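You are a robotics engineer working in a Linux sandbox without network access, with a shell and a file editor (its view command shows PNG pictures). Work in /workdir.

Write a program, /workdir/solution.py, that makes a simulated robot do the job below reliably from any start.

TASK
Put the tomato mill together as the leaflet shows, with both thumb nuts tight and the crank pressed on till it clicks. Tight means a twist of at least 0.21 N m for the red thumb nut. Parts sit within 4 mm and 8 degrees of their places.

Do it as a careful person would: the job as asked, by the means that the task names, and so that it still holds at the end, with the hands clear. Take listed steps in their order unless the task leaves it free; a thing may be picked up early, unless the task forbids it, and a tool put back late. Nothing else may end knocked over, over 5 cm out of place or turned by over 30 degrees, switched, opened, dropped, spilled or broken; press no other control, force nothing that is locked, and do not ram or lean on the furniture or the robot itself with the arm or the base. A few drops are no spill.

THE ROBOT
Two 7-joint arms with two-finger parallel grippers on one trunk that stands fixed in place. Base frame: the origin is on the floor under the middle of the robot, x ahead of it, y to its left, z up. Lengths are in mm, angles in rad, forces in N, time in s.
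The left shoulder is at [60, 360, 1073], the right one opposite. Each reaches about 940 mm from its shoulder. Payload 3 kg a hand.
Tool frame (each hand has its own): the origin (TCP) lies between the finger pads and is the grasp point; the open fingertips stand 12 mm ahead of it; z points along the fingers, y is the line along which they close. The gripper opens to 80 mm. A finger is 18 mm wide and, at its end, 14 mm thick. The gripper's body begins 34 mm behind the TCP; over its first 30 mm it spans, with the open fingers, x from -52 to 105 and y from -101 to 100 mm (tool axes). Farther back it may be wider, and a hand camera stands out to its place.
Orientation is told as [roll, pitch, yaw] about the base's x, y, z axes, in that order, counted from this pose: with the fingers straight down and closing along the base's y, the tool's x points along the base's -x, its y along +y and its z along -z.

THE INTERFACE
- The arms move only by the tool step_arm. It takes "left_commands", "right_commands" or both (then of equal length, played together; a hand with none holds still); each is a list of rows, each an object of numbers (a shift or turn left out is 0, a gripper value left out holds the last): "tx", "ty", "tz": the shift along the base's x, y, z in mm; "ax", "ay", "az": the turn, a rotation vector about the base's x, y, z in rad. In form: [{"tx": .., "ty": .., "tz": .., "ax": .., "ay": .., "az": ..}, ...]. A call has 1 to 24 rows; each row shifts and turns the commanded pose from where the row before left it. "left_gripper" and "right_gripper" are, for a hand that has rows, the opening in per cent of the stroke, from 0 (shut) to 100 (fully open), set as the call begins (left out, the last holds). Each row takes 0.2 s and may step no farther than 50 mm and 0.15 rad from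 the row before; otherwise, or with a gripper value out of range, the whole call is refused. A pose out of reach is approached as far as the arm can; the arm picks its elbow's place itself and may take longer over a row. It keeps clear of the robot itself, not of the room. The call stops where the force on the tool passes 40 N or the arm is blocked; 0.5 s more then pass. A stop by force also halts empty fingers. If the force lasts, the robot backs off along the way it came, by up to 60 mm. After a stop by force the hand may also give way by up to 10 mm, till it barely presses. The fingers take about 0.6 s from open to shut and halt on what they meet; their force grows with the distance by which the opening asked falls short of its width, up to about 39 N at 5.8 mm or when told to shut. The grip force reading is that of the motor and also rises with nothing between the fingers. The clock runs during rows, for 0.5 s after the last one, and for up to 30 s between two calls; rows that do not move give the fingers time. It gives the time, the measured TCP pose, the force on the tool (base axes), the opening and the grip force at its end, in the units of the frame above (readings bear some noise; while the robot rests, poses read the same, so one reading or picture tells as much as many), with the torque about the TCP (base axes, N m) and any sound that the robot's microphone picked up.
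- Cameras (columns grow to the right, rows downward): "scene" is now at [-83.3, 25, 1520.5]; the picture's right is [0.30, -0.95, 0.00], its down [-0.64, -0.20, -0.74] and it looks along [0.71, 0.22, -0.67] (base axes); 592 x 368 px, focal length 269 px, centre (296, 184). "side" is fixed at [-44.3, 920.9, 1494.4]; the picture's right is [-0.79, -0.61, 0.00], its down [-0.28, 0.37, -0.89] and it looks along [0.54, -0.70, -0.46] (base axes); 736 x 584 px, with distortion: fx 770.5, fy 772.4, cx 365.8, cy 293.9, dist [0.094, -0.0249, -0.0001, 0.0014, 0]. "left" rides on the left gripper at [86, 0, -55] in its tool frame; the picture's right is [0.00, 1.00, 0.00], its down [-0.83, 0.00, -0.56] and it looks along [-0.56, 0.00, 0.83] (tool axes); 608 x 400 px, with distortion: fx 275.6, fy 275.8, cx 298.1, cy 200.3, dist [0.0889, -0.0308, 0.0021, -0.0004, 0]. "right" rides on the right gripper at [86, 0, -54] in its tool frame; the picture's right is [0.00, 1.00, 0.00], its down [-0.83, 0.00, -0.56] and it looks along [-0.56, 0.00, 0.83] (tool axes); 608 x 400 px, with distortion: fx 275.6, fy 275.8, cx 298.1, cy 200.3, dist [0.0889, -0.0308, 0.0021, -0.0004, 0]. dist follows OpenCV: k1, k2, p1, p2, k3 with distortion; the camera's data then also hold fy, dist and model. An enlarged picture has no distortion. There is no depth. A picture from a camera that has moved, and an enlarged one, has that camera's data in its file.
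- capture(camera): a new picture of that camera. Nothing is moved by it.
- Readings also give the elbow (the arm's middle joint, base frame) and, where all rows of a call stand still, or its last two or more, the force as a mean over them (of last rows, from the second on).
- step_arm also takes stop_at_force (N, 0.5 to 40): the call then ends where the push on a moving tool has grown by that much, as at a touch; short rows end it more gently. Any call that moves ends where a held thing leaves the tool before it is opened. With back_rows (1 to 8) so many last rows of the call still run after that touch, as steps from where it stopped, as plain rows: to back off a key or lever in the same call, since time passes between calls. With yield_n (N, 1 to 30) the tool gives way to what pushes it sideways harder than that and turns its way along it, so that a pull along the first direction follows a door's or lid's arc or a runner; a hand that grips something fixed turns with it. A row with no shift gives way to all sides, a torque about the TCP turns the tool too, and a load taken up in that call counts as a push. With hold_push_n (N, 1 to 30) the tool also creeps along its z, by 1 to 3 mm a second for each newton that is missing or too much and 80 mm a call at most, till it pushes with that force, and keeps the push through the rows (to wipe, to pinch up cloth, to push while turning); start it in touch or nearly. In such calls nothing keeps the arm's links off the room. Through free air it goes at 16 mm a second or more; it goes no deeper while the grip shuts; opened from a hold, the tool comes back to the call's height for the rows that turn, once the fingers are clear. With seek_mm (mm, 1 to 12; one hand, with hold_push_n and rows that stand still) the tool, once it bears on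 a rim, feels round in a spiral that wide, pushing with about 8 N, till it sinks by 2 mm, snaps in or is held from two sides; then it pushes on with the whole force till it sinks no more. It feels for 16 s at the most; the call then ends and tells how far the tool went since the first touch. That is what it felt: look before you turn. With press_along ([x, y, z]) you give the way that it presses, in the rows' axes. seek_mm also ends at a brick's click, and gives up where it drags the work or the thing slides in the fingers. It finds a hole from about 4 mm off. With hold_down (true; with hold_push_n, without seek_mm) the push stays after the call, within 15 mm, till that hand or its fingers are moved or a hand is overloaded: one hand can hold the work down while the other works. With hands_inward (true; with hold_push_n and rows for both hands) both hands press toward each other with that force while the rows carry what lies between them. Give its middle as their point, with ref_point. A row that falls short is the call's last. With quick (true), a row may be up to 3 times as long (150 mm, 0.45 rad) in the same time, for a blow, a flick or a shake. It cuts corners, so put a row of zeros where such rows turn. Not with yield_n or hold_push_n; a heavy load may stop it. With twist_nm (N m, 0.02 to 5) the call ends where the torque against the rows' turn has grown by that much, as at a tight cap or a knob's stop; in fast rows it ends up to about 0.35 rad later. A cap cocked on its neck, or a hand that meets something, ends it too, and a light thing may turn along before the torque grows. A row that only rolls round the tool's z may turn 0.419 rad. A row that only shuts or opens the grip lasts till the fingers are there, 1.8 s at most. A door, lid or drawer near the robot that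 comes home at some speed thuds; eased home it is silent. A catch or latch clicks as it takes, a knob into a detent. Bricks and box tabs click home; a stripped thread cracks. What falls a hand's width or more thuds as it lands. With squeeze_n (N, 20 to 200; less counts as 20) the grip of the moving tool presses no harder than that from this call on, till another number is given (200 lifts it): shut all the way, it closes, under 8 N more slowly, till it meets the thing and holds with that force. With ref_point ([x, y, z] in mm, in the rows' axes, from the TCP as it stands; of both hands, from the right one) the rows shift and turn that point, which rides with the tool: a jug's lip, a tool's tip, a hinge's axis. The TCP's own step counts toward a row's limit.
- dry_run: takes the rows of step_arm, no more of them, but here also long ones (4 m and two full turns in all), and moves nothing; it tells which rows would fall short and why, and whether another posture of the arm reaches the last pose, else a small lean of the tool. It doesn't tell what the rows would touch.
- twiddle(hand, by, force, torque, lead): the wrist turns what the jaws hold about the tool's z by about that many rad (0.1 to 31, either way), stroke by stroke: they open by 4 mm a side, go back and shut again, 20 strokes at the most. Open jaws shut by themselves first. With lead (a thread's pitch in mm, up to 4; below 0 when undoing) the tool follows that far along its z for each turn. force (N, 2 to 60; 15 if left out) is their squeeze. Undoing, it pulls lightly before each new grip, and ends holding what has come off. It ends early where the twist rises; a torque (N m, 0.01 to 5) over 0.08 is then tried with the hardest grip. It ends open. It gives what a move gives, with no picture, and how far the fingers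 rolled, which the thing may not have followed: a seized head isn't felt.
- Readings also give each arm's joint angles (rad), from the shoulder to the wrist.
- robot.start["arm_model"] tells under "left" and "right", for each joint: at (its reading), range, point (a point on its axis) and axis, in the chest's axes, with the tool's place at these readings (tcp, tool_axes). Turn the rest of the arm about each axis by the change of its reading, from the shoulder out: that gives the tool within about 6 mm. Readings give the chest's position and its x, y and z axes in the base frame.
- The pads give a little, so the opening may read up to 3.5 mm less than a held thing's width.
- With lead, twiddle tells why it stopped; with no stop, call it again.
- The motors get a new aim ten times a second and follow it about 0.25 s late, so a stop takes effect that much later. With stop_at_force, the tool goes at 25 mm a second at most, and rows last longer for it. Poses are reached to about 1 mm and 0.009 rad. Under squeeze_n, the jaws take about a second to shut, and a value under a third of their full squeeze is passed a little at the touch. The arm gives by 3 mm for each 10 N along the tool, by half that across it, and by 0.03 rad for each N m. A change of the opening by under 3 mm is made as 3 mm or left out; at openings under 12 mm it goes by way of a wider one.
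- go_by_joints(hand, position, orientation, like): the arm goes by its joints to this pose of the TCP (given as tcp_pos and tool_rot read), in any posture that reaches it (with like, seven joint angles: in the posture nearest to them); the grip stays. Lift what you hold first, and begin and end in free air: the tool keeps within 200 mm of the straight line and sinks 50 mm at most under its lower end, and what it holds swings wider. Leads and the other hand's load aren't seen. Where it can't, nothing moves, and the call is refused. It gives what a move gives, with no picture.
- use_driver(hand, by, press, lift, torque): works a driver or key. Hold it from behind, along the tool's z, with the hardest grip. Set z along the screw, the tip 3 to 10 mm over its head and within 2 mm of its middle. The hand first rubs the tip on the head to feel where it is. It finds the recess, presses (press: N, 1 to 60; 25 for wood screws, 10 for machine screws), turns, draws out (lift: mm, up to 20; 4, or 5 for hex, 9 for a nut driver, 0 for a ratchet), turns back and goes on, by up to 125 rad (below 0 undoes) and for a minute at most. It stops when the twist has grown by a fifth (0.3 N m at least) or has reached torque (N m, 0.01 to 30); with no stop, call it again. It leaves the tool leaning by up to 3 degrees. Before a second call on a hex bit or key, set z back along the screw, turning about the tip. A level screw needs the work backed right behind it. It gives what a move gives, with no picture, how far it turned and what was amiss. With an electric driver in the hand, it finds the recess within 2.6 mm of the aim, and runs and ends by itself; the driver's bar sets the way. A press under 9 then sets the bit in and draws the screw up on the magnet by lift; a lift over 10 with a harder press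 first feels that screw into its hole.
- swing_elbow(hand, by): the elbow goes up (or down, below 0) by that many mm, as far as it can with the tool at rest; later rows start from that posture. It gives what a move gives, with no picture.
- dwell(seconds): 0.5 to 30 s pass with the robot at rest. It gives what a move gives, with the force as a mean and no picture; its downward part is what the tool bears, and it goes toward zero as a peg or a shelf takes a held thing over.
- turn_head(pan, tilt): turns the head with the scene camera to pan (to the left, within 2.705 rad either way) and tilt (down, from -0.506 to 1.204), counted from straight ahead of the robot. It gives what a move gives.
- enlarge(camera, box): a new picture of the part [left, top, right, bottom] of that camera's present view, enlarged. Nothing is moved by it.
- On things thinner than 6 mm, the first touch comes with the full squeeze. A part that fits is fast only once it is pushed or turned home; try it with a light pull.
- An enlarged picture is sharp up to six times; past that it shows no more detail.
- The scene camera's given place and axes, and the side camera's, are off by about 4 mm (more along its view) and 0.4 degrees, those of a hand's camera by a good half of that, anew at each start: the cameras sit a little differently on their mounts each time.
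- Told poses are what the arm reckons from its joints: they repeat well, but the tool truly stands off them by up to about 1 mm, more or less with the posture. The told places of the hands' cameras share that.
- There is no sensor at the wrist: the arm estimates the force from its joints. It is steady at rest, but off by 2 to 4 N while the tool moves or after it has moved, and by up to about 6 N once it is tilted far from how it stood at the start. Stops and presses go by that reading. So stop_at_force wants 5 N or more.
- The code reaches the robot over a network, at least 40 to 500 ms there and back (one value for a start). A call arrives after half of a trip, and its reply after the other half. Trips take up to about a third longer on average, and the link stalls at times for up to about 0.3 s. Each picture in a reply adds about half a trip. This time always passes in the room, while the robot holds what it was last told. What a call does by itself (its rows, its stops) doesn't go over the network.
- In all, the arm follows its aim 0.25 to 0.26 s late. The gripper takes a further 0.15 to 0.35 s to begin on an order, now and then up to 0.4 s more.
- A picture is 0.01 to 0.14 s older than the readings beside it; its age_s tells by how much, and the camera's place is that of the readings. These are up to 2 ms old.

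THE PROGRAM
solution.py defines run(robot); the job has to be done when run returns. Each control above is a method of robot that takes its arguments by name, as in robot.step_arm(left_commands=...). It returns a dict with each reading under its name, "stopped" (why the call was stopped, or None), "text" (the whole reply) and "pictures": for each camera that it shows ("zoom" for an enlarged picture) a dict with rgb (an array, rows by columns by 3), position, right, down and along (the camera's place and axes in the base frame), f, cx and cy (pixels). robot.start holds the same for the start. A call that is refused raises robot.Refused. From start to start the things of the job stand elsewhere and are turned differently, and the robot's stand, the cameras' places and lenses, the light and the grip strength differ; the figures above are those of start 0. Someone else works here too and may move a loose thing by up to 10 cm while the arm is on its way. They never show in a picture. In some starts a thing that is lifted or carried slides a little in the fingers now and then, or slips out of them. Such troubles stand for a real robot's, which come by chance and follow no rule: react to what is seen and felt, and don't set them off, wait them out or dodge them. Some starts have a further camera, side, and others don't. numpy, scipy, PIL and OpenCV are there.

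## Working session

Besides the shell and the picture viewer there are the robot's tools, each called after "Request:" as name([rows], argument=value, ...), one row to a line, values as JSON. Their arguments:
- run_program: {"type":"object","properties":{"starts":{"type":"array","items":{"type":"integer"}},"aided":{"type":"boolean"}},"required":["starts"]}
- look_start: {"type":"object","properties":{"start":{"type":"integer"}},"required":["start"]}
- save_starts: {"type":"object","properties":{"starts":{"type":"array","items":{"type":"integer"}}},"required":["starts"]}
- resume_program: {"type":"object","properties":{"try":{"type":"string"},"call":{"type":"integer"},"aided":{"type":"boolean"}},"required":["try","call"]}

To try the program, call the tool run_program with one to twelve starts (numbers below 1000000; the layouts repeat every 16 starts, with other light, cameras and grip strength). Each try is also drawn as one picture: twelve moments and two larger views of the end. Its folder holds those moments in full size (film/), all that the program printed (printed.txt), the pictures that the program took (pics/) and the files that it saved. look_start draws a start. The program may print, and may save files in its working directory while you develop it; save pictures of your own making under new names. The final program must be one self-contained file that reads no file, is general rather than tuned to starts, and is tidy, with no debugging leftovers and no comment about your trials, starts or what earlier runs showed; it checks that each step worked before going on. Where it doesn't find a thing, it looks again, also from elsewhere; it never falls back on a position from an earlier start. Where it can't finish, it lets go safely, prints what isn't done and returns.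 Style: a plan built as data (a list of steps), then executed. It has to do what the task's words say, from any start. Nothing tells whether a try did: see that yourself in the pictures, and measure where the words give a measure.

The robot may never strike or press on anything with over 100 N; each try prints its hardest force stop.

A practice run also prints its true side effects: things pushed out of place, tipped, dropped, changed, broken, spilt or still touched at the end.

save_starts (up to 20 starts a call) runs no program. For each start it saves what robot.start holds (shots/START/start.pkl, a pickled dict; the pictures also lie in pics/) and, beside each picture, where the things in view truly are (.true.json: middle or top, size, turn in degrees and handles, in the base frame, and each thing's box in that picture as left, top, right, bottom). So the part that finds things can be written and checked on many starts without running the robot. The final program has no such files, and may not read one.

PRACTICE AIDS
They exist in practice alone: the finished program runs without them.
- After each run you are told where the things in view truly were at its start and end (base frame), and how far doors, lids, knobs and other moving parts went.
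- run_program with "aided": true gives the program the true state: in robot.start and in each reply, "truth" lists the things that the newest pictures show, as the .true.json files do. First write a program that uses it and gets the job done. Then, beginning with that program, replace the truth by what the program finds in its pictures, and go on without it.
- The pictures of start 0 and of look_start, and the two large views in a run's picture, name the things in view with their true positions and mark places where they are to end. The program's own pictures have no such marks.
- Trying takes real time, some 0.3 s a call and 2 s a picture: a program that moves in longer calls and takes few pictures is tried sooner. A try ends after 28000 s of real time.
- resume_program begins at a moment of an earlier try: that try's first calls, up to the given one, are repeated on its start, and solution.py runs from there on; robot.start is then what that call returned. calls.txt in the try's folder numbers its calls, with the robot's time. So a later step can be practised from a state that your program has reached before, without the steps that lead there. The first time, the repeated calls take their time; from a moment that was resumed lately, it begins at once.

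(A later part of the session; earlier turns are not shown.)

```bash
cd /workdir; cat src/a_head.py src/c_parts.py src/f_space.py
```

```text
"""Put the tomato mill together.

The parts are found by fitting their shapes to pictures from the hand cameras. PLAN, at the end, lists them in the
leaflet's order; each is carried to its seat, made fast if it has to be, and looked at again before the next one.
"""
import itertools
import math
from contextlib import suppress
from dataclasses import dataclass, field, replace

import cv2
import numpy as np
from scipy import ndimage
from scipy.linalg import block_diag
from scipy.spatial.distance import cdist
from scipy.spatial.transform import Rotation

X, Y, Z = np.eye(3)


# ---------------------------------------------------------------- poses

def unit(v):
    v = np.asarray(v, float)
    return v / np.maximum(np.linalg.norm(v, axis=-1, keepdims=True), 1e-9)


def turn(rotvec):
    return cv2.Rodrigues(np.asarray(rotvec, float))[0]


def rotvec(R):
    skew = np.array([R[2, 1] - R[1, 2], R[0, 2] - R[2, 0], R[1, 0] - R[0, 1]]) / 2
    sine, cosine = math.sqrt(skew @ skew), (R[0, 0] + R[1, 1] + R[2, 2] - 1) / 2
    if cosine < -0.99:
        return Rotation.from_matrix(R[:3, :3]).as_rotvec()
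    return skew * (math.atan2(sine, cosine) / sine if sine > 1e-9 else 1.0)


def pose(p=(0, 0, 0), R=np.eye(3)):
    T = np.eye(4)
    T[:3, :3], T[:3, 3] = R[:3, :3], p
    return T


def inverse(T):
    return pose(-T[:3, :3].T @ T[:3, 3], T[:3, :3].T)


def apply(T, points):
    return np.asarray(points, float) @ T[:3, :3].T + T[:3, 3]


def shifted(T, by):
    return pose(T[:3, 3] + by, T)


def angle_between(a, b):
    return math.acos(np.clip(unit(a) @ unit(b), -1, 1))


def swing(a, b):
    """The shortest turn that takes direction a to direction b."""
    axis = np.cross(a, b)
    return turn(unit(axis if np.linalg.norm(axis) > 1e-9 else X) * angle_between(a, b))


def flat(v):
    return np.asarray(v, float) * (1, 1, 0)


# ---------------------------------------------------------------- the kit, in mm
# Each part has its own frame: z is up once it is fitted, and the origin lies in the middle of its underside.
# The bowl's x runs through its two studs, and its handle points along -y.

SEAT, EAR, STUD_TOP, STUD_X = 62.0, 134.5, 151.0, 110.2
ROTOR_FOOT, ROTOR_LENGTH = SEAT + 5.0, 99.0
BAR_TOP = EAR + 5.0
CLEAR = ROTOR_FOOT + ROTOR_LENGTH + 20.0  # a height at which a carried part passes over the mill
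BOARD_X, BOARD_Y, BOARD_THICKNESS, BOARD_TOP = 440.0, 160.0, 14.0, 754.0
SOCKET = (-245.0, 70.0, 0.0)
HANDLE = pose((0, -106.8, 122.8), swing(Z, -Y))
STROKE = 80.0


def bowl_body():
    return lathe([(60.7, 61), (60.9, 71.6), (96.3, 132.6), (92.6, 131.6), (58.2, 71.6), (58, SEAT - 0.7),
                  (51.4, SEAT - 0.7), (51.4, 60)], hollow=True, sides=64)


def stud(side):
    return lathe([(2.9, EAR), (2.9, STUD_TOP - 1), (2, STUD_TOP)], pose(side * STUD_X * X), sides=16)


def bowl_fittings():
    solids = [lathe([(8.9, 0), (10.9, 2), (10.9, 63), (8.9, 65)], HANDLE, RED, sides=16)]
    for side in (-1, 1):
        solids += [block(sorted((side * 93.7, side * 126)), (-13.4, 13.4), (EAR - 4.2, EAR)), stud(side)]
    for k in range(3):
        out = turn(Z * k * 2 * math.pi / 3) @ Y
        solids += [lathe([(9, 0), (9, 11.8)], pose(104 * out), RED, sides=16),
                   rod(104 * out + 11.8 * Z, 93.9 * out + 88.4 * Z, 4)]
    return solids


def rotor_core():
    return [lathe([(3, 0), (3.9, 1), (3.9, 13)], sides=16),
            lathe([(13, 13), (13, 30), (12, 31)], sides=24),
            lathe([(4, 31), (4, ROTOR_LENGTH - 0.9), (3.1, ROTOR_LENGTH)], sides=20)]


def rotor_blade():
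    section = ((12.6, 0), (12.6, 2.1), (51, 2.1), (51, 0))
    return loft([[(r * math.cos(a), r * math.sin(a), z + up) for r, up in section]
                 for a, z in zip(np.linspace(0, 5.79, 13), np.linspace(-0.5, 27.3, 13))])


def crank_solids():
    hub = [(10.9, 0), (10.9, 14.2), (10, 15.1), (10.9, 16), (10.9, 19), (9.9, 20),
           (0.01, 20), (0.01, 15), (4.3, 15), (4.3, 0.9), (5.2, 0)]
    knob = [(6.4, 4.5), (9.7, 15), (12, 27), (12.6, 36), (12.3, 41), (10.7, 43.8), (8, 45)]
    return [lathe(hub, hollow=True), block((8, 71.3), (-7.5, 7.5), (0.1, 4.5)), lathe(knob, pose(63 * X), RED)]


def bar_solids():
    holes = [lathe([(r, 4.9), (r, 5.02)], pose(x * X), sides=20) for x, r in ((-110, 3.6), (0, 7.5), (110, 3.6))]
    return [block((-126, 126), (-12.8, 12.8), (0, 5))] + holes


def finger_solids(gap):
    def section(half, inner, outer, z):
        return [(-half, inner, z), (half, inner, z), (half, outer, z), (-half, outer, z)]

    tip = [(8.8, -5.9), (8.6, 9.2), (7.9, 10.8), (6.1, 11.7)]
    finger = [[section(half, 0, 9.4, z) for half, z in tip], [section(half, 9.4, 14.25, z) for half, z in tip],
              [section(10.25, 17.1, 24.8, -22), section(9, 8, 15.5, -6.2)]]
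    return [loft(apply(pose(R=turn(Z * a)) @ pose(Y * gap / 2), rings)) for a in (0, math.pi) for rings in finger]


def board_fixtures():
    pegs = [lathe([(4, 0), (4, 7)], pose((-365, y, 0)), sides=8) for y in (-30, 70)]
    rests = [block((x - 4, x + 4), (80, 120), (0, 8)) for x in (250, 350)]
    return [lathe([(11, 0), (11, 14), (4.5, 14), (4.5, 0)], pose(SOCKET), hollow=True, sides=16)] + pegs + rests


FIXTURES = Mesh(*board_fixtures())
MESHES = {
    'board': Mesh(block((-BOARD_X, BOARD_X), (-BOARD_Y, BOARD_Y), (-BOARD_THICKNESS, 0)), *board_fixtures()),
    'leaflet': Mesh(loft([[(-210, y, z), (210, y, z), (210, y + 2, z), (-210, y + 2, z)]
                          for y, z in ((0, 0), (134, 265))])),
    'bowl': Mesh(bowl_body(), *bowl_fittings()),
    'disc': Mesh(lathe([(56.5, 0), (56.5, 2.6), (55.8, 3.2), (11, 3.2), (11, 17.1), (10.1, 18), (5.5, 18),
                        (4.6, 17.1), (4.6, 0)], hollow=True, sides=40)),
    'rotor': Mesh(*rotor_core(), rotor_blade()),
    'spring': Mesh(lathe([(8.1, 0), (8.5, 0.4), (8.2, 1.5), (8.2, 32.5), (8.5, 33.6), (8.1, 34), (6.4, 34), (6, 33.6),
                          (6, 0.4), (6.4, 0)], paint=RIBBED, hollow=True)),
    'bar': Mesh(*bar_solids()),
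    'bush': Mesh(lathe([(6.3, 0), (7, 0.7), (7, 5), (11.3, 5), (12, 5.7), (12, 14.3), (11.3, 15), (5.2, 15),
                        (4.5, 14.3), (4.5, 0.7), (5.2, 0)], hollow=True)),
    'nut': Mesh(lathe([(6.8, 0), (7.5, 0.7), (7.5, 4), (3.25, 4), (3.25, 0.8), (4.05, 0)], hollow=True),
                lathe([(14.35, 4), (14.6, 5), (14.6, 16), (14.35, 17), (4.05, 17), (3.25, 16.2), (3.25, 4)],
                      paint=RED, hollow=True)),
    'crank': Mesh(*crank_solids()),
}
ROUND_CORES = {'bowl': Mesh(bowl_body()), 'rotor': Mesh(*rotor_core())}
TRIMMINGS = {'bowl': Mesh(*bowl_fittings()), 'rotor': Mesh(rotor_blade())}


def spins(R, count):
    return [turn(Z * k * 2 * math.pi / count) @ R for k in range(count)]


def leanings(degrees, pitch):
    """Turns that tip z by each of these angles to all sides, about pitch degrees apart."""
    tilts = np.radians(degrees)
    return [R for t in tilts for R in spins(turn(Y * t), max(1, round(360 * math.sin(t) / pitch)))]


WAYS_OF_LYING = {
    'board': spins(np.eye(3), 240)[160:201],
    'leaflet': spins(np.eye(3), 90)[56:80],
    'bowl': leanings((0, 5), 5),
    'disc': leanings((0, 8), 12),
    'rotor': leanings((0, 8, 16, 24, 32, 40, 48, 62, 76, 120, 132), 8),
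    'spring': leanings((0, 70, 90), 12),
    'bar': [R for dip in np.arange(-4, 5) * 0.15 for R in spins(turn(Y * dip), 120)[:60]],
    'bush': leanings((0, 35, 62, 90, 145, 180), 24),
    'nut': leanings((0, 30, 60, 90, 150, 180), 24),
    'crank': [R for roll, dip in ((0, 0), (-1.43, 0), (1.43, 0), (-1.75, 0.2), (1.75, 0.2), (math.pi, -0.37))
              for R in spins(turn(Y * dip) @ turn(X * roll), 48)],
}


# ---------------------------------------------------------------- free space

WALL, SILL, SILL_FROM = 570.0, 60.0, 235.0  # in the board's frame: the wall past its right end, with a window sill


def kind_of(name):
    return name.split()[-1]


def hand_boxes(gap, load=None):
    """The gripper, with a margin round its body, and what it holds, as boxes (low, high) in the tool's frame."""
    boxes = [((-22, -104, -64), (22, 104, -31)), ((-35, -104, -110), (35, 104, -58)),
             ((-53, -22, -110), (0, 22, -33)), ((68, -20, -90), (112, 20, -43)),
             ((0, -12, -110), (80, 12, -62)), ((-52, -52, -270), (52, 52, -105))]
    finger = ((9, 0, 14.3, -6, 12), (10, 8, 20.5, -14, -6), (11, 12, 26, -34, -14))
    for (half, inner, outer, top, bottom), side in itertools.product(finger, (-1, 1)):
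        ys = sorted((side * (gap / 2 + inner), side * (gap / 2 + outer)))
        boxes.append(((-half, ys[0], top), (half, ys[1], bottom)))
    if load:
        points = apply(load.pose, MESHES[kind_of(load.name)].verts)
        boxes.append((points.min(0), points.max(0)))
    return np.array(boxes, float)


def box_corners(boxes):
    ends = np.array(list(itertools.product((0, 1), repeat=3)))
    return np.where(ends[:, None], boxes[:, 1], boxes[:, 0]).reshape(-1, 3)


BOARD_RIM = np.array([(x, y, 0) for x in np.arange(-BOARD_X, BOARD_X, 3) for y in (-BOARD_Y, BOARD_Y)]
                     + [(x, y, 0) for x in (-BOARD_X, BOARD_X) for y in np.arange(-BOARD_Y, BOARD_Y, 3)])


class Space:
    """The room that the board, the counter, the wall and the given things leave."""

    def __init__(self, poses):
        clouds = [apply(T, MESHES[kind_of(name)].cloud) for name, T in poses.items() if name != 'board']
        self.things = np.concatenate(clouds + [apply(poses['board'], FIXTURES.cloud)])
        self.points = np.r_[self.things, apply(poses['board'], BOARD_RIM)].astype(np.float32)
        self.to_board = inverse(poses['board'])

    def headroom(self, points, radius=0.0):
        """How far each of these balls is from the board, the counter or the wall."""
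        x, y, z = apply(self.to_board, points).T
        off_board = (np.abs(x) > BOARD_X + radius) | (np.abs(y) > BOARD_Y + radius)
        by_sill = np.abs(z - SILL_FROM - 35) < 35 + radius
        return np.minimum(z + BOARD_THICKNESS * off_board, WALL - SILL * by_sill - x) - radius

    def hand_room(self, T, boxes, also=np.zeros((0, 3))):
        """The least gap round a hand at T, up to 30 mm; also gives further points to keep off."""
        corners = box_corners(boxes)
        room = min(30.0, self.headroom(apply(T, corners)).min())
        if room < 0:
            return room
        local = apply(inverse(T), np.r_[self.points, also])
        local = local[np.all((local > corners.min(0) - room) & (local < corners.max(0) + room), 1)]
        for low, high in boxes:
            outside = np.maximum(np.maximum(low - local, local - high), 0)
            room = min(room, math.sqrt(np.einsum('ij,ij->i', outside, outside).min(initial=900.0)))
        return room

    def arm_room(self, arm, joints):
        """The least gap round the elbow, the forearm and the wrist, where the forearm bulges inward."""
        _, points, axes = arm.forward(joints)
        forearm = np.linspace(points[3], points[4], 5)
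        bulge = forearm[3:] - 80 * arm.side * axes[5]
        return min(min(self.headroom(balls, radius).min(), cdist(balls, self.points).min() - radius)
                   for balls, radius in ((forearm, 85.0), (bulge, 70.0)))

    def effort(self, arm, poses, boxes, least, also=np.zeros((0, 3))):
        """What it costs to put the hand at these poses, or None if it is out of reach or has under least mm."""
        room = 30.0
        if np.linalg.norm(flat(poses[0][:3, 3] - arm.rest[:3, 3] * (1, -1, 1))) < 270:
            return None
        for T in poses:
            room = min(room, self.hand_room(T, boxes, also))
            if room < least:
                return None
        strain = 0.0
        for T in poses[:1] + poses[1:][-1:]:
            joints = arm.posture(T)
            if joints is None or self.arm_room(arm, joints) < 0:
                return None
            strain = max(strain, arm.strain(joints))
        across = max(0.0, -arm.side * poses[0][1, 3])
        return strain + across / 250 + 0.25 * max(0.0, least + 2.0 - room)

    def line_is_free(self, T, shift, boxes, least):
        shares = np.linspace(0, 1, int(np.linalg.norm(shift) // 8) + 2)[1:]
        return all(self.hand_room(shifted(T, share * shift), boxes) >= least for share in shares)

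    def way_out(self, arm, T, boxes, level, least):
        """A way from pose T up to that level, stepping aside first if it must: its corners and the last posture.

        A hand that starts in touch, or a load that is, as on its shaft, may stay so if there is no other way."""
        if T[2, 3] > level - 4:
            return [T], arm.joints if T is arm.aim else arm.posture(T)
        room = self.hand_room(T, boxes)
        gaps = [np.clip(room - 0.7, 0.1, least)] + [room - 0.7] * int(room < 0.1 and (T is arm.aim or bool(arm.load)))
        directions = [-T[:3, 2]] + [R @ X for R in spins(np.eye(3), 8)]
        for gap, aside in itertools.product(gaps, [np.zeros(3)] + [d * far for far in (30, 70) for d in directions]):
            out = shifted(T, aside)
            rise = Z * max(0.0, level - out[2, 3])
            if self.line_is_free(T, aside, boxes, gap) and self.line_is_free(out, rise, boxes, gap):
                joints = arm.posture(shifted(out, rise))
                if joints is not None:
                    return [out, shifted(out, rise)], joints
        return None, None

    def route(self, arm, goal):
        """A way to the goal through free air: poses on the way up, across and down.

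        Also gives the posture to swing into, if the way across is long and has room for a move by the joints."""
        boxes = hand_boxes(arm.gap, arm.load)
        levels = BOARD_TOP + CLEAR + boxes[:, 1, 2].max() + np.array([25, 75, 135, 0, -60])
        near = np.linalg.norm(goal[:3, 3] - arm.aim[:3, 3]) < 150
        ends = min(self.hand_room(T, boxes) for T in (arm.aim, goal)) - 1
        for least, level in itertools.product((15.0, 6.0, 1.5), [0.0] * int(near) + list(levels)):
            (up, first), (down, last) = (self.way_out(arm, T, boxes, level, least) for T in (arm.aim, goal))
            if first is None or last is None:
                continue
            count = math.ceil(max(np.linalg.norm((up[-1] - down[-1])[:3, 3]) / 20, np.abs(last - first).max() / 0.09))
            postures = np.linspace(first, last, count + 1)[1:-1]
            across = [arm.forward(q)[0] for q in postures]
            room = min((self.hand_room(T, boxes) for T in across), default=30.0)
            if room >= (least if level else max(min(least, ends), 1.0)) \
                    and all(self.arm_room(arm, q) > -15 for q in postures):
                return up, across, down[::-1], last if count > 3 and room > 12 else None
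        raise Setback(f'the {arm.name} hand has no free way')
```

```bash
cd /workdir; cat dev/chain.py dev/lib.py dev/x_stress.py dev/x_log.py; ls runs | tail -30; ls runs/059_start408
```

```text
import sys; sys.path.insert(0,'/workdir/dev')
from lib import *
def settled(kind,T):
    m=MESHES[kind]; tilt=angle_between(T[:3,2],Z); c=apply(T,m.middle)
    if tilt<0.5 and kind!='rotor': R=swing(T[:3,2],Z)
    elif 1.2<tilt<2.0 and kind in ROLLERS: R=swing(T[:3,2],unit(flat(T[:3,2])))
    else: return T
    T=nudged(T,np.r_[0,0,0,rotvec(R)],c); return shifted(T,Z*(754-apply(T,m.verts)[:,2].min()))
def chain(job,name,quiet=False):
    step=[s for s in PLAN if s.name==name][0]; failed=[]; out=[]
    for k in range(8):
        t=time.process_time()
        try: m=choose_move(job,step,failed)
        except Setback as e: out.append(str(e)); break
        if m is None:
            bowl=job.poses['bowl']; loose={p:apply(T,MESHES[kind_of(p)].middle) for p,T in job.poses.items() if p in PARTS and not job.on_mill(p)}
            sh=way_to_slide(job.space('bowl',*job.fitted),bowl,list(loose.values())) if name in loose and np.linalg.norm(flat(loose[name]-bowl[:3,3]))<230 else None
            if sh is None: out.append('no slide'); break
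            mv=best_move(job.space('bowl'),job.arms,'bowl',bowl,lambda l:askew(l)<0.5,lambda a,l:(0.0,None),[])
            if mv is None: out.append('no handle grip'); break
            out.append(f'SLIDE {sh[:2].round(0)} {mv.arm.name} {desc(mv.pick)} c{mv.cost:.1f} {time.process_time()-t:.1f}s'); job.place('bowl',shifted(bowl,sh)); continue
        failed.append(m); T=m.leave@m.load.pose
        out.append(f"{m.arm.name} c{m.cost:.1f} ask {math.degrees(askew(m.load)):.0f} {desc(m.pick)} -> {'FIT' if m.fits else 'relay t%.0f'%math.degrees(angle_between(T[:3,2],Z))} {desc(m.leave)} {time.process_time()-t:.1f}s")
        if m.fits: break
        job.poses[name]=settled(kind_of(name),T)
    return out
if __name__=='__main__':
    for a in sys.argv[1:]:
        job=restore('/workdir/runs/'+a); name=a.split('/')[-1].split('_',2)[2][:-4].replace('_',' ')
        print(a); print('   '+'\n   '.join(chain(job,name)))
import glob,pickle,time,sys,os,json
import numpy as np
np.set_printoptions(precision=2,suppress=True,linewidth=200)
for _f in sorted(glob.glob('/workdir/src/*.py')):
    exec(compile(open(_f).read(),_f,'exec'),globals())
def load(p): return pickle.load(open(p+'.pkl','rb'))
def draw(view,things,count=1200,col=(0,255,0),rot=True,scale=1):
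    im=view.rgb.copy()
    if scale!=1: im=cv2.resize(im,None,fx=scale,fy=scale,interpolation=cv2.INTER_CUBIC)
    for m,T in things:
        _,px,_,w=view.outline(m,T,count)
        for p,ww in zip(px,w):
            q=np.rint((p+0.5)*scale-0.5).astype(int)
            im[q[1],q[0]]=col if ww==1 else (0,200,255)
    return im[::-1,::-1].copy() if rot else im
def sheet(ims,cols=3,path='/tmp/a.png',labels=None):
    h=max(i.shape[0] for i in ims); w=max(i.shape[1] for i in ims)
    W=np.zeros((h*((len(ims)+cols-1)//cols),w*cols,3),np.uint8)
    for k,i in enumerate(ims):
        i=np.ascontiguousarray(i)
        if labels: cv2.putText(i,str(labels[k]),(3,14),0,0.45,(255,255,0),1,cv2.LINE_AA)
        W[h*(k//cols):h*(k//cols)+i.shape[0],w*(k%cols):w*(k%cols)+i.shape[1]]=i
    cv2.imwrite(path,W[:,:,::-1])
def tri(obs):
    """obs: (view,(u,v) in the 180-degree turned picture)"""
    A=np.zeros((3,3));b=np.zeros(3);rs=[]
    for v,p in obs:
        p=v.size-1-np.array(p,float)
        r=unit(v.camera[:3,:3]@np.r_[(p-v.centre)/v.focal,1]); M=np.eye(3)-np.outer(r,r); A+=M;b+=M@v.eye;rs.append((M,v.eye))
    P=np.linalg.solve(A,b); return P,[round(float(np.linalg.norm(M@(P-e))),2) for M,e in rs]
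def mkview(d):
    v=View.__new__(View); v.camera=d['camera']; v.focal=d['focal']; v.centre=d['centre']; v.rgb=d['rgb']; v.size=np.array(v.rgb.shape[1::-1]); v.maps={}
    v.hidden_by=[(Mesh(*finger_solids(80)),d['tool'])] if d.get('tool') is not None else []
    v.hand=v.masked=v.hidden_by; v.tool=d.get('tool')
    return v
def dataset(s):
    d=load(f'/workdir/data/{s}'); return {k:(mkview(v) if k!='truth' else v) for k,v in d.items()}
def tname(t): return t['name'].split()[-1]
def restore(path,robot=None):
    d=pickle.load(open(path,'rb')); job=Job.__new__(Job); job.robot=robot; job.poses=d['poses']; job.fitted=d['fitted']; job.overview=None; job.fast=d.get('fast',set()); job.failed=[]; job.arms=[]; job.witness=None
    for s in d['arms']:
        a=Arm.__new__(Arm); a.__dict__.update(s); a.robot=robot
        if a.load: a.load=Load(a.load[0],a.load[1],Hold(**a.load[2]),*a.load[3:])
        job.arms.append(a)
    return job
def desc(T): return f"{T[:3,3].round(0)} lean {math.degrees(angle_between(T[:3,2],-Z)):.0f}{'u' if T[2,0]>0.05 else 'd' if T[2,0]<-0.05 else ''} yaw {math.degrees(math.atan2(-T[1,0],-T[0,0])):.0f}"

Move.pick=property(lambda m:m.load.pick)


# ---- induced drops (development only)
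import random
RNG=random.Random(); DROP={}; COUNT={}; BOWL=[None]
MODES=dict(disc=['swing'],rotor=['swing','swing','swing','over'],spring=['swing'],bar=['swing','swing','swing','threaded'],
           bush=['swing'],nut=['swing'],crank=['swing'])
_take=Job.take
def take(self,move):
    name=move.load.name; DROP.clear(); BOWL[0]=self.poses['bowl']
    if move.fits and COUNT.get(name,0)<2 and RNG.random()<0.75:
        COUNT[name]=COUNT.get(name,0)+1
        DROP.update(mode=RNG.choice(MODES[kind_of(name)]),u=RNG.random())
    _take(self,move)
Job.take=take
def drop(arm,why):
    say('INDUCED DROP',why,show(arm.load.name,inverse(BOWL[0])@arm.tool@arm.load.pose)); DROP.clear(); arm.jaws(arm.gap+14); arm.jaws(0)
_swing=Arm.swing_to
def swing_to(self,T,joints):
    if self.load and DROP.get('mode')=='swing':
        for u in (DROP['u'],DROP['u']*0.7,DROP['u']*0.4,0.02):
            q=self.joints+(joints-self.joints)*u; P=self.forward(q)[0]
            if self.load.name=='bar' or np.linalg.norm(flat(P[:3,3]-BOWL[0][:3,3]))>235:
                _swing(self,P,q); d=unit(flat(T[:3,3]-P[:3,3]))*30
                say('INDUCED DROP swing',show(self.load.name,inverse(BOWL[0])@self.tool@self.load.pose)); DROP.clear()
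                self.play([dict(tx=float(d[0]),ty=float(d[1]))]*3,**{self.name+'_gripper':min(100.0,(self.gap+20)/0.8)}); self.jaws(0)
                return 'the held thing left the tool'
    return _swing(self,T,joints)
Arm.swing_to=swing_to
_enter=Job.enter
def enter(self,arm,T,threaded):
    if DROP.get('mode')=='over': drop(arm,'over'); arm.check_load()
    _enter(self,arm,T,threaded)
    if DROP.get('mode')==('threaded' if threaded else 'entered'): drop(arm,DROP['mode']); arm.check_load()
Job.enter=enter
_co=Job.carry_out
def carry_out(self,plan):
    RNG.seed(int(self.robot.start['pictures']['left']['rgb'].sum()))
    return _co(self,[replace(s,seat=(*s.seat[:2],BAR_TOP+6),fasten=None,sink=0.0) if 'nut' in s.name else s for s in plan])
Job.carry_out=carry_out
_at=Job.attempt; LOST=[0]
def attempt2(self,step):
    try: _at(self,step)
    except Setback as e:
        LOST[0]+=3*('nowhere' in str(e))+('no hand' in str(e))+('did not get' in str(e))
        if LOST[0]>4: raise KeyboardInterrupt('lost '+step.name)
        raise
Job.attempt=attempt2

_r2=run
def run(robot):
    try: _r2(robot)
    except KeyboardInterrupt as e: print('GAVE UP',e)


# ---- development logging
import pickle,time,os,sys,traceback
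np.set_printoptions(precision=2,suppress=True,linewidth=200)
Move.pick=property(lambda m:m.load.pick); CALLS=[0]; SAVE=[True]; JOB=[None]; NP=[0]
def show(n,T):
    k=kind_of(n); return f"{n} {T[:3,3].round(1)} tilt {math.degrees(angle_between(T[:3,2],Z)):.1f} yaw {math.degrees(math.atan2(T[1,0],T[0,0])):.1f}"
def desc(T): return f"{T[:3,3].round(0)} lean {math.degrees(angle_between(T[:3,2],-Z)):.0f}{'u' if T[2,0]>0.05 else 'd' if T[2,0]<-0.05 else ''} yaw {math.degrees(math.atan2(-T[1,0],-T[0,0])):.0f}"
def say(*a):
    with open('log.txt','a') as f: print(f'[{CALLS[0]}]',*a,file=f)
def overlay(tag,views,mesh,T):
    if not SAVE[0]: return
    ims=[]
    for v in views[:6]:
        im=v.rgb.copy()
        try:
            for p in np.rint(v.outline(mesh,T,700)[1]).astype(int): im[p[1],p[0]]=(0,255,0)
        except Exception: pass
        ims.append(cv2.resize(im,(608,400))[::-1,::-1,::-1])
    if ims:
        while len(ims)>3 and len(ims)%3: ims.append(ims[0]*0)
        im=np.hstack(ims) if len(ims)<=3 else np.vstack([np.hstack(ims[:3]),np.hstack(ims[3:])])
        cv2.imwrite(f'o{CALLS[0]:04d}_{NP[0]}_{tag}.jpg',im); NP[0]+=1
class Proxy:
    def __init__(s,r): s._r=r; s.start=r.start; s.Refused=r.Refused
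    def __getattr__(s,k):
        f=getattr(s._r,k)
        def g(**kw):
            CALLS[0]+=1; r=f(**kw)
            if k=='dwell':
                with open('dw.txt','a') as fl: print(CALLS[0],{h:(r[h+'_tcp_pos'],r[h+'_tool_rot'],r[h+'_finger_gap']) for h in('left','right')},file=fl)
            elif k not in('enlarge','capture'):
                h=kw.get('hand') or ('left' if 'left_commands' in kw else 'right'); rows=kw.get(h+'_commands',[])
                with open('all.txt','a') as fl: print(CALLS[0],k,h,len(rows),np.round([sum(x.get(c,0) for x in rows) for c in ROW_KEYS[:3]],1),{a:b for a,b in kw.items() if a in('stop_at_force','left_gripper','right_gripper')},r[h+'_tcp_pos'],r[h+'_tool_rot'],'F',r[h+'_force'],'gap',r[h+'_finger_gap'],'elbow',r[h+'_elbow'],r['stopped'] and r['stopped'][:100],r.get('heard',''),file=fl)
            if k=='twiddle' or 'hold_push_n' in kw or 'twist_nm' in kw or (k=='step_arm' and r['stopped']) or 'heard' in r:
                h=kw.get('hand') or ('left' if 'left_commands' in kw else 'right')
                extra={a:(b.split('): ')[-1][:90] if isinstance(b,str) else b) for a,b in r.items() if not a.startswith(('left','right','chest','head','stopped in')) and a not in('text','pictures','truth','time')}
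                say('   *',k,[a for a in kw if a in('hold_push_n','seek_mm','stop_at_force')],h,r[h+'_tcp_pos'],'F',r[h+'_force'],'M',r[h+'_wrist_torque'],'gap',r[h+'_finger_gap'],extra)
            return r
        return g
_id=identify
def identify(kind,guess,views,trust):
    T,s=_id(kind,guess,views,trust); say('  id',f'{s:.2f}',show(kind,T))
    if s<0.5: overlay('id_'+kind,views,MESHES[kind],T)
    return T,s
_fit=fit
def fit(mesh,T,views,*a,**k):
    T2,s=_fit(mesh,T,views,*a,**k); who=sys._getframe(1).f_code.co_qualname
    if who.startswith(('Job.','sighted_top')):
        who=who.split('.')[1] if '.' in who else 'mark'; p=np.asarray(k.get('about',a[3] if len(a)>3 else mesh.middle)); d=apply(T2,p)-apply(T,p); r=np.degrees(rotvec(T2[:3,:3]@T[:3,:3].T))
        if who=='sight_load': R=views[0].tool[:3,:3]; d,r=d@R,r@R
        say('  ',who,f'{s:.2f} n{len(views)} d',d,'r',r); overlay(who,views,mesh,T2)
    return T2,s
_st=sighted_top
def sighted_top(mark,T,views):
    p=_st(mark,T,views); say('   TOP',mark.owner,p,'d',p-apply(T,mark.top)); return p
_fc=fit_camera
def fit_camera(m,T,v,f):
    m2,T2=_fc(m,T,v,f); d=m2@inverse(m); say('  cal',len(v),d[:3,3],np.degrees(rotvec(d)),show('bowl',T2)); return m2,T2
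_cm=choose_move
def choose_move(b,st,failed):
    name=st.name; t=time.process_time(); m=_cm(b,st,failed)
    if m is None: say('NO MOVE',name,f'{time.process_time()-t:.1f}s'); return m
    T=m.leave@m.load.pose
    say(f"MOVE {name} {m.arm.name} c{m.cost:.1f} ask {math.degrees(askew(m.load)):.0f} {desc(m.pick)} -> {'FIT' if m.fits else 'relay t%.0f'%math.degrees(angle_between(T[:3,2],Z))} {desc(m.leave)} {time.process_time()-t:.1f}s"); return m
def checkpoint(job,tag):
    pickle.dump(dict(fast=job.fast,poses=job.poses,fitted=job.fitted,arms=[{k:v for k,v in a.__dict__.items() if k not in('robot','reply','load')}|{'load':a.load and (a.load.name,a.load.pose,a.load.hold.__dict__,a.load.pick)} for a in job.arms],calls=CALLS[0]),open(f'cp_{CALLS[0]}_{tag}.pkl','wb'))
def restore(robot,path):
    d=pickle.load(open(path,'rb')); job=Job.__new__(Job); job.robot=robot; job.poses=d['poses']; job.fitted=d['fitted']; job.overview=None; job.fast=d.get('fast',set()); job.failed=[]; job.arms=[]; job.witness=None; CALLS[0]=d['calls']
    for s in d['arms']:
        a=Arm.__new__(Arm); a.__dict__.update(s); a.robot=robot
        if a.load: a.load=Load(a.load[0],a.load[1],Hold(**a.load[2]),*a.load[3:])
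        job.arms.append(a); a.reply=robot.start
    job.witness=job.arms[0]
    return job
_do=Job.attempt
def attempt(self,step):
    say('STEP',step.name); checkpoint(self,step.name.replace(' ','_'))
    try: _do(self,step)
    except Exception as e: say('SETBACK',repr(e)); raise
    if step.name in self.fitted: say('FITTED',show(step.name,self.offset(step)))
Job.attempt=attempt
_lg=Job.release
def release(self,arm):
    if arm.load: say('   release',show(arm.load.name,inverse(self.poses['bowl'])@arm.tool@arm.load.pose),'F',arm.reply[arm.name+'_force'],'gap',arm.gap)
    return _lg(self,arm)
Job.release=release
_run=run
def run(robot):
    try: _run(Proxy(robot))
    except Exception: traceback.print_exc(file=sys.stdout)
    import resource; print('end cpu',round(time.process_time()),'MB',resource.getrusage(resource.RUSAGE_SELF).ru_maxrss//1000)
def snap(arm,tag,point=None,radius=25):
    v=arm.zoom(apply(arm.tool,(0,0,8)) if point is None else point,radius); cv2.imwrite(f'o{CALLS[0]:04d}_{tag}.jpg',cv2.resize(v.rgb,(608,400))[::-1,::-1,::-1]); return v
_roll=Arm.roll; _pt=Arm.proof_twist; ROLLS=[]
def roll(self,by):
    r=_roll(self,by); ROLLS.append(round(float(r),2)); return r
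def proof_twist(self,t):
    ROLLS.clear(); r=_pt(self,t); say('   proof',round(r,3),ROLLS[1:7],ROLLS[7:]); return r
Arm.roll=roll; Arm.proof_twist=proof_twist
052_start354
052_start355
053_start348
054_start348
055_start356
055_start357
055_start358
055_start359
055_start360
055_start361
055_start362
055_start363
056_start363
057_start400
057_start401
057_start402
057_start403
057_start404
057_start405
057_start406
057_start407
058_start400
059_start408
059_start409
059_start410
059_start411
059_start412
059_start413
059_start414
059_start415
all.txt
calls.txt
cp_1048_bar.pkl
cp_1062_bar.pkl
cp_1076_bar.pkl
cp_1090_bar.pkl
cp_172_disc.pkl
cp_210_disc.pkl
cp_298_disc.pkl
cp_305_rotor.pkl
cp_361_rotor.pkl
cp_459_rotor.pkl
cp_563_rotor.pkl
cp_570_spring.pkl
cp_615_spring.pkl
cp_717_spring.pkl
cp_724_bar.pkl
cp_782_bar.pkl
dw.txt
film
film.png
log.txt
o0150_0_id_rotor.jpg
o0190_1_confirm.jpg
o0216_2_id_disc.jpg
o0278_3_confirm.jpg
o0287_4_sight_load.jpg
o0287_5_sight_load.jpg
o0289_6_confirm.jpg
o0330_7_mark.jpg
o0330_8_mark.jpg
o0330_9_mark.jpg
o0336_10_confirm.jpg
o0349_11_sight_load.jpg
o0349_12_sight_load.jpg
o0367_13_id_rotor.jpg
o0436_14_mark.jpg
o0436_15_mark.jpg
o0436_16_mark.jpg
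o0442_17_confirm.jpg
o0465_18_id_rotor.jpg
o0533_19_mark.jpg
o0533_20_mark.jpg
o0533_21_mark.jpg
o0539_22_confirm.jpg
o0552_23_sight_load.jpg
o0552_24_sight_load.jpg
o0554_25_confirm.jpg
o0593_26_mark.jpg
o0593_27_mark.jpg
o0593_28_mark.jpg
o0599_29_confirm.jpg
o0621_30_id_spring.jpg
o0687_31_mark.jpg
o0687_32_mark.jpg
o0687_33_mark.jpg
o0693_34_confirm.jpg
o0706_35_sight_load.jpg
o0706_36_sight_load.jpg
o0708_37_confirm.jpg
o0756_38_mark.jpg
o0756_39_mark.jpg
o0756_40_mark.jpg
o0756_41_mark.jpg
o0756_42_mark.jpg
o0756_43_mark.jpg
o0756_44_mark.jpg
o0756_45_mark.jpg
o0762_46_confirm.jpg
o0788_47_id_bar.jpg
o0838_48_id_bar.jpg
o0844_49_id_bar.jpg
o0852_50_id_bar.jpg
o0905_51_id_bar.jpg
o0913_52_id_bar.jpg
o0922_53_id_bar.jpg
o0973_54_id_bar.jpg
o0981_55_id_bar.jpg
o0989_56_id_bar.jpg
pics
printed.txt
solution.py
```

```bash
cd /workdir; cat src/d_vision.py
```

```text
# ---------------------------------------------------------------- pictures

SURE, CERTAIN = 0.36, 0.51  # the share of a thing's outline that the pictures have to bear out


def told_camera(picture):
    u, _, v = np.linalg.svd(np.array([picture[k] for k in ('right', 'down', 'along')], float).T)
    return pose(picture['position'], u @ v)


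class View:
    """An enlarged picture with its pinhole camera and the edge and colour maps drawn from it."""

    def __init__(self, picture, tool, mount, hand):
        self.tool, self.camera = tool, tool @ mount
        self.hand, self.hidden_by, self.masked = hand, hand, hand
        self.focal = float(picture['f'])
        self.centre = np.array([picture['cx'], picture['cy']], float) - 0.5
        self.rgb = np.ascontiguousarray(picture['rgb'], np.uint8)
        self.size = np.array(self.rgb.shape[1::-1])
        self.maps = {}

    @property
    def eye(self):
        return self.camera[:3, 3]

    def project(self, points):
        local = apply(inverse(self.camera), points)
        depth = np.maximum(local[..., 2], 1.0)
        return local[..., :2] / depth[..., None] * self.focal + self.centre, depth

    def inside(self, pixels, margin=3):
        return np.all((pixels >= margin) & (pixels < self.size - 1 - margin), axis=-1)

    def tones(self):
        """Brightness on a square-root scale, and redness."""
        if 'tones' not in self.maps:
            rgb = self.rgb.astype(np.float32)
            r, g, b = cv2.split(cv2.GaussianBlur(rgb, (0, 0), 0.8))
            redness = (r - (g + b) / 2) / (r + g + b + 25)
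            self.maps['tones'] = np.sqrt(rgb.mean(2) + 10), redness - np.median(redness).clip(-0.05, 0.05)
        return self.maps['tones']

    def slopes(self, blur):
        """Edge vectors, in units of the picture's own grain."""
        if blur not in self.maps:
            best = None
            for tone, least in zip(self.tones(), (0.02, 0.004)):
                smooth = cv2.GaussianBlur(tone, (0, 0), blur)
                g = cv2.merge([cv2.Scharr(smooth, -1, 1, 0), cv2.Scharr(smooth, -1, 0, 1)]) / 32
                size = cv2.magnitude(g[..., 0].copy(), g[..., 1].copy())
                grain = max(1.6 * float(np.percentile(size[::3, ::3], 35)), least / blur)
                g, size = g / grain, size / grain
                best = (g, size) if best is None else (np.where((size > best[1])[..., None], g, best[0]), None)
            self.maps[blur] = best[0]
        return self.maps[blur]

    def looks(self, paint, scale):
        """Where the picture shows that kind of surface, at scale pixels to the mm."""
        redness = self.tones()[1]
        if paint == RIBBED:
            busy = np.linalg.norm(self.slopes(1.0), axis=2) > 3
            return (redness < 0.15) & (cv2.blur(busy.astype(np.float32), (round(4 * scale) + 1,) * 2) > 0.4)
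        return redness > 0.08 if paint == RED else redness < 0.15

    def clues(self, within, place):
        """A stack of maps that leave known things out: edges nearby for eight directions, then red."""
        slack = max(1, round(within * self.focal / np.linalg.norm(place - self.eye)))
        known = np.zeros(self.rgb.shape[:2], np.uint8)
        for mesh, T in self.masked:
            pixels, depth = self.project(apply(T, mesh.verts))
            for corners in np.rint(pixels[mesh.faces[depth[mesh.faces].min(1) > 5]]).astype(np.int32):
                cv2.fillConvexPoly(known, corners, 1)
        free = 1 - cv2.dilate(known, np.ones((5, 5), np.uint8))
        free[[0, -1]] = free[:, [0, -1]] = 0
        g = self.slopes(1.0 if slack < 5 else 2.0)
        power = (g * g).sum(2) + 1e-6
        disc = cv2.getStructuringElement(cv2.MORPH_ELLIPSE, (2 * slack + 1,) * 2)
        layers = []
        for a in np.arange(8) * math.pi / 8:
            share = np.square(g[..., 0] * math.cos(a) + g[..., 1] * math.sin(a)) / power
            near = cv2.dilate(free * power / (power + 16) * np.square(np.square(share)), disc)
            near = cv2.blur(near, (slack | 1,) * 2)
            layers.append(near - 0.8 * cv2.blur(near, (10 * slack + 11,) * 2))
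        layers.append(((self.tones()[1] - 0.07) / 0.1).clip(0, 1))
        return (np.stack(layers) * free).astype(np.float32)

    def covered(self, points, things, slack=0.6):
        """Which of the points lie behind one of the (mesh, pose) things."""
        pixels, depth = self.project(points)
        hidden = np.zeros(len(points), bool)
        if not len(points):
            return hidden
        low, high = pixels.min(0), pixels.max(0)
        for mesh, T in things:
            eye = apply(inverse(T), self.eye)
            front = np.einsum('ij,ij->i', mesh.normals, eye - mesh.middles) > 0
            uv, z = self.project(apply(T, mesh.verts))
            tri = mesh.faces[front]
            lo, hi = uv[tri].min(1), uv[tri].max(1)
            near = np.all((hi >= low) & (lo <= high), 1) & (z[tri].min(1) > 5)
            tri, lo, hi = tri[near], lo[near], hi[near]
            i, k = np.nonzero((pixels[:, :1] >= lo[:, 0]) & (pixels[:, :1] <= hi[:, 0])
                              & (pixels[:, 1:] >= lo[:, 1]) & (pixels[:, 1:] <= hi[:, 1]))
            d = uv[tri[k]] - pixels[i, None]
            e, f = np.roll(d, -1, 1), np.roll(d, -2, 1)
            share = e[..., 0] * f[..., 1] - e[..., 1] * f[..., 0]
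            share /= np.minimum(share.sum(1, keepdims=True), -1e-9)
            nearness = (share / z[tri[k]]).sum(1)
            hidden[i[(share.min(1) > 0) & (nearness * (depth[i] - slack) > 1)]] = True
        return hidden

    def outline(self, mesh, T, count):
        """The visible edge points of a mesh at pose T: places, pixels, pixel normals, weights."""
        points, runs, contour = mesh.outline(apply(inverse(T), self.eye), count)
        points, runs = apply(T, points), runs @ T[:3, :3].T
        pixels = self.project(points)[0]
        along = unit(self.project(points + 0.1 * runs)[0] - pixels)
        keep = self.inside(pixels)
        keep[keep] = ~self.covered(points[keep], [(mesh, T)] + self.hidden_by)
        normals = np.c_[-along[:, 1], along[:, 0]]
        return points[keep], pixels[keep], normals[keep], np.where(contour, 1.0, 0.5)[keep]

    def patches(self, mesh, T, count, others=()):
        """Points on the visible faces of a mesh at pose T, and their paint."""
        points, faces = mesh.surface(count)
        facing = np.einsum('ij,ij->i', mesh.normals[faces], unit(apply(inverse(T), self.eye) - points)) > 0.3
        points, paints = apply(T, points[facing]), mesh.paint[faces[facing]]
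        seen = ~self.covered(points, [(mesh, T), *others])
        return points[seen], paints[seen]

    def probes(self, mesh, T):
        """Where to read the clues for a mesh at pose T: points, the layer for each, and weights."""
        points, runs, contour = mesh.outline(apply(inverse(T), self.eye), 120)
        points, runs = apply(T, points), runs @ T[:3, :3].T
        seen = ~self.covered(points, [(mesh, T)])
        along = (self.project(points + 0.1 * runs)[0] - self.project(points)[0])[seen]
        layers = np.rint(np.arctan2(along[:, 0], -along[:, 1]) * 8 / math.pi).astype(int) % 8
        weights = np.where(contour, 1.0, 0.6)[seen]
        patches, paints = self.patches(mesh, T, 40)
        red = paints == RED
        colours = np.where(red, 0.4 / max(red.sum(), 1), -0.4 / max((~red).sum(), 4))
        return (np.r_[points[seen], patches], np.r_[layers, np.full(len(red), 8)],
                np.r_[weights / weights.sum(), colours])

    def read(self, clues, points, layers, shifts):
        """The clues under these points, for each shift of them all."""
        lens = np.array([[self.focal, 0, self.centre[0] + 0.5], [0, self.focal, self.centre[1] + 0.5], [0, 0, 1]])
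        to_pixels = self.camera[:3, :3] @ lens.T
        a, b = ((points - self.eye) @ to_pixels).T.astype('f4'), (shifts @ to_pixels).T.astype('f4')
        near = 1 / np.maximum(a[2] + b[2][:, None], 1)
        u, v = (((a[k] + b[k][:, None]) * near).clip(0, self.size[k] - 1).astype(np.int32) for k in (0, 1))
        return clues.take((layers * self.size[1] + v) * self.size[0] + u)

    def edge_strength(self, pixels, normals, offsets, blur):
        """For each point, how much of an edge lies across its normal at each offset (0 to 1)."""
        at = (pixels[:, None] + offsets[None, :, None] * normals[:, None]).astype(np.float32)
        g = cv2.remap(self.slopes(blur), at, None, cv2.INTER_LINEAR)
        across = np.abs(np.einsum('ijk,ik->ij', g, normals))
        size = np.linalg.norm(g, axis=2) + 1e-6
        ridge = ndimage.maximum_filter1d(across, 2 * int(round(1.5 * blur / (offsets[1] - offsets[0]))) + 1, axis=1)
        return across ** 2 / (across ** 2 + 9) * (across / size) ** 8 * (across / (ridge + 1e-6)) ** 4


def scan(mesh, turns, spots, views, slack):
    """Try a mesh resting on each spot in each turn; gives (score, pose) for the best tries, best first."""
    centre = spots.mean(0)
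    stacks = [v.clues(slack, centre) for v in views]
    found = []
    for R in turns:
        lift = max(-(mesh.verts @ R[2]).min(), 0.0)
        T = pose(centre - flat(R @ mesh.middle) + lift * Z, R)
        probes = [v.probes(mesh, T) for v in views]
        shifts = spots - centre
        for stride, keep in ((7, max(50, len(spots) // 25)), (1, 12)):
            scores = sum(v.read(stack, points[::stride], layers[::stride], shifts) @ weights[::stride]
                         for v, stack, (points, layers, weights) in zip(views, stacks, probes)) / len(views)
            best = np.argsort(-scores)[:keep]
            shifts, scores = shifts[best], scores[best]
        found += [(float(score), shifted(T, shift)) for score, shift in zip(scores, shifts)]
    return sorted(found, key=lambda hit: -hit[0])


def distinct(hits, mesh, apart, count, angle=math.pi):
    """The best of the hits that lie apart from each other, in place or in lean."""
    kept = []
    for score, T in hits:
        if len(kept) < count and all(np.linalg.norm(apply(T, mesh.middle) - apply(K, mesh.middle)) > apart
                                     or angle_between(T[:3, 2], K[:3, 2]) > angle for _, K in kept):
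            kept.append((score, T))
    return kept


def grid(centre, half, pitch, heights=(0,)):
    xs, ys = (np.arange(-h, h + 0.1, pitch) for h in np.broadcast_to(half, 2))
    return centre + np.stack(np.meshgrid(xs, ys, heights), -1).reshape(-1, 3)


def nudged(T, step, about):
    """Pose T turned by step[3:] about a point and shifted by step[:3]."""
    R = turn(step[3:])
    return pose(about + step[:3] + R @ (T[:3, 3] - about), R @ T[:3, :3])


def edge_terms(view, mesh, T, about, reach, count):
    """Edge profiles across the outline, and how a nudge of the pose moves each point along them."""
    points, pixels, normals, weights = view.outline(mesh, T, count)
    if len(points) < 5:
        return None
    pull = np.stack([np.einsum('ij,ij->i', view.project(points + 0.1 * d)[0] - pixels, normals) * 10
                     for d in (X, Y, Z)], 1)
    span = max(3.0, reach * np.linalg.norm(pull, axis=1).mean())
    blur = 1.0 if span < 14 else 2.0
    offsets = np.linspace(-span, span, 2 * int(min(span / 0.5 / blur, 40)) + 1)
    return dict(jac=np.c_[pull, np.cross(points - about, pull)], offsets=offsets, weights=weights, blur=blur,
                strength=view.edge_strength(pixels, normals, offsets, blur))


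def settle(terms, stiffness, rest, step, widths):
    """Slide the outline onto the nearest strong edges, looking ever more narrowly."""
    for width in widths:
        A, b = stiffness.copy(), stiffness @ rest
        for t in terms:
            sigma = max(width * t['offsets'][-1], 0.9 * t['blur'])
            miss = t['offsets'] - (t['jac'] @ step)[:, None]
            vote = t['strength'] * np.exp(-0.5 * (miss / sigma) ** 2)
            total = vote.sum(1)
            trust = t['weights'] * total / (total + 0.4 / (t['offsets'][1] - t['offsets'][0])) / (2 * sigma) ** 2
            A += t['jac'].T @ (t['jac'] * trust[:, None])
            b += t['jac'].T @ (trust * (vote @ t['offsets']) / (total + 1e-9))
        step = np.linalg.solve(A, b)
    return step


def support(terms, steps, slack=1.0):
    """The share of the outline that lies on edges after each of these nudges."""
    got, total = np.zeros(len(steps)), 1e-9
    for t in terms:
        pitch, n = t['offsets'][1] - t['offsets'][0], len(t['offsets'])
        wide = ndimage.maximum_filter1d(t['strength'], 2 * int(round(slack / pitch)) + 1, axis=1)
        k = np.rint(t['jac'] @ steps.T / pitch).astype(int) + n // 2
        got += t['weights'] @ (np.take_along_axis(wide, k.clip(0, n - 1), 1) * ((k >= 0) & (k < n)))
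        total += t['weights'].sum()
    return got / total


def fit(mesh, T, views, shift=(3, 3, 3), tilt=(0.05, 0.05, 0.05), axes=np.eye(3), about=None, count=500):
    """Fit a mesh to one or two views, from pose T with the given doubt along and about these axes.

    Two lines of sight may miss each other a little. Gives the pose and the share of its outline that is borne out."""
    doubt = np.r_[shift, tilt, 0.4].astype(float)
    frame = block_diag(axes[:3, :3], axes[:3, :3], 1)
    stiffness = frame @ np.diag(doubt ** -2) @ frame.T
    pivot = mesh.middle if about is None else np.asarray(about, float)
    between = unit(np.cross(apply(T, pivot) - views[0].eye, views[-1].eye - views[0].eye))
    start, skew, random = T, 0.0, np.random.default_rng(0)
    reach = min(2 * max(shift) + max(tilt) * mesh.radius, 14.0)
    for stage, share in enumerate((1.0, 0.45, 0.2, 0.0)):
        centre, terms = apply(T, pivot), []
        for view, side in zip(views, (between, -between)):
            t = edge_terms(view, mesh, shifted(T, skew * side), centre, reach * share, count)
            terms += [{**t, 'jac': np.c_[t['jac'], t['jac'][:, :3] @ side]}] if t else []
        if not terms:
            return T, 0.0
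        if not share:
            break
        rest = np.r_[apply(start, pivot) - centre, rotvec(start[:3, :3] @ T[:3, :3].T), -skew]
        nudges = np.zeros((1, 7))
        for spread in (1.0, 0.45, 0.2)[:3 - stage]:
            noise = random.normal(size=(500, 7)) * doubt * spread * share @ frame.T
            nudges = np.r_[nudges, nudges[random.integers(len(nudges), size=500)] + noise]
            slack = max(1.0, 0.12 * spread * terms[0]['offsets'][-1])
            nudges = nudges[np.argsort(-support(terms, nudges, slack))[:5]]
        steps = np.array([settle(terms, stiffness, rest, s, (0.1, 0.06, 0.03, 0.02, 0.0, 0.0))
                          for s in np.r_[nudges[:3], np.zeros((1, 7))]])
        cost = np.einsum('ij,jk,ik->i', steps - rest, stiffness, steps - rest)
        step = steps[np.argmax(support(terms, steps) - 0.002 * cost)]
        T, skew = nudged(T, step[:6], centre), skew + step[6]
    seen = sum(len(t['weights']) for t in terms)
    return T, float(support(terms, np.zeros((1, 7)))[0]) * min(1.0, seen / (0.12 * count))


def paint_agrees(mesh, T, views):
    """How much of a mesh looks as its paint should, from 0 to 1; as glare may spoil a view, the best one counts."""
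    def agreement(view):
        points, paints = view.patches(mesh, T, 200, view.hidden_by)
        pixels, depths = view.project(points)
        shares = [1.0]
        for paint in set(paints):
            u, v = np.rint(pixels[view.inside(pixels) & (paints == paint)]).astype(int).T
            if len(u) > 12:
                shares.append(view.looks(paint, view.focal / depths.mean())[v, u].mean() / (0.7 if paint else 0.9))
        return min(shares)

    return max(map(agreement, views))


def best_spin(kind, T, views):
    """Pose T turned about its own z to where the views show what stands out from the thing's round core."""
    def merit(R):
        total = 0.0
        for view, clues in zip(views, stacks):
            points, layers, weights = view.probes(TRIMMINGS[kind], T @ pose(R=R))
            seen = ~view.covered(points, [(ROUND_CORES[kind], T)])
            total += view.read(clues, points[seen], layers[seen], np.zeros((1, 3)))[0] @ weights[seen]
        return total

    stacks = [view.clues(3.0, T[:3, 3]) for view in views]
    return T @ pose(R=max(spins(np.eye(3), 120), key=merit))


def refine(kind, T, views, doubt=1.5):
    """Fit a thing from a nearly right pose, and stand it straight if it nearly is; gives the pose and its score."""
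    mesh = MESHES[kind]
    swivel = min(0.15, 3 * doubt / mesh.radius)
    tilt = (0.01, 0.05, swivel) if kind == 'bar' else (swivel,) * 3
    T, sure = fit(mesh, T, views, (doubt,) * 3, tilt, T, (0, 0, mesh.middle[2]))
    if kind not in ROUND_CORES and angle_between(T[:3, 2], Z) < min(0.1, 2 / mesh.radius):
        T = nudged(T, np.r_[0, 0, 0, rotvec(swing(T[:3, 2], Z))], apply(T, mesh.middle))
        T, sure = fit(mesh, T, views, (0.7,) * 3, (1e-4, 1e-4, swivel / 3))
    return T, sure * paint_agrees(mesh, T, views)


def identify(kind, guess, views, trust):
    """The pose of a thing that lies anyhow near a guessed pose, from close views, and how sure it is.

    Any other pose has to be surer than the guessed one by trust."""
    mesh = MESHES[kind]
    core = ROUND_CORES.get(kind, mesh)
    under = np.r_[apply(guess, core.middle)[:2], min(guess[2, 3], apply(guess, core.verts)[:, 2].min())]
    spots = grid(under, 18, 2.4, np.arange(-18, 19, 3))
    hits = distinct(scan(core, WAYS_OF_LYING[kind], spots, views, 1.8), core, 5, 5, 0.25)
    if core is mesh:
        tries = [refine(kind, T, views) for _, T in hits]
    else:
        T = max((fit(core, T, views, (1.5,) * 3, (0.06,) * 3) for _, T in hits), key=lambda t: t[1])[0]
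        T = refine(kind, best_spin(kind, T, views), views)[0]
        tries = [refine(kind, T, views)]
    expected, best = refine(kind, guess, views), max(tries, key=lambda t: t[1])
    return best if best[1] > expected[1] + trust * (expected[1] > SURE) else expected


def fit_camera(mount, T, views, finger_views):
    """Fit the camera's place on the hand together with the bowl's pose, to views of the bowl and of the fingers."""
    bowl, fingers = MESHES['bowl'], Mesh(*finger_solids(STROKE))
    stiffness = np.diag(np.array([5] * 3 + [0.05] * 3 + [1.5] * 3 + [0.006] * 3, float) ** -2)
    for reach in (4.0, 2.5, 1.5, 0.0):
        terms, centre = [], apply(T, bowl.middle)
        for view in views + finger_views:
            view.camera, on_bowl = view.tool @ mount, view in views
            thing = (bowl, T, centre, reach) if on_bowl else (fingers, view.tool, centre, reach / 8)
            t = edge_terms(view, *thing, 1200 if on_bowl else 500)
            if t:
                pull, R = t['jac'][:, :3], view.tool[:3, :3]
                moment = t['jac'][:, 3:] + np.cross(centre - view.tool[:3, 3], pull)
                terms.append({**t, 'jac': np.c_[t['jac'] * on_bowl, -pull @ R, -moment @ R]})
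        step = settle(terms, stiffness, np.zeros(12), np.zeros(12), (0.4, 0.3, 0.2, 0.15, 0.1, 0.05, 0.0, 0.0, 0.0))
        T, mount = nudged(T, step[:6], centre), nudged(mount, step[6:], np.zeros(3))
    return mount, T
```

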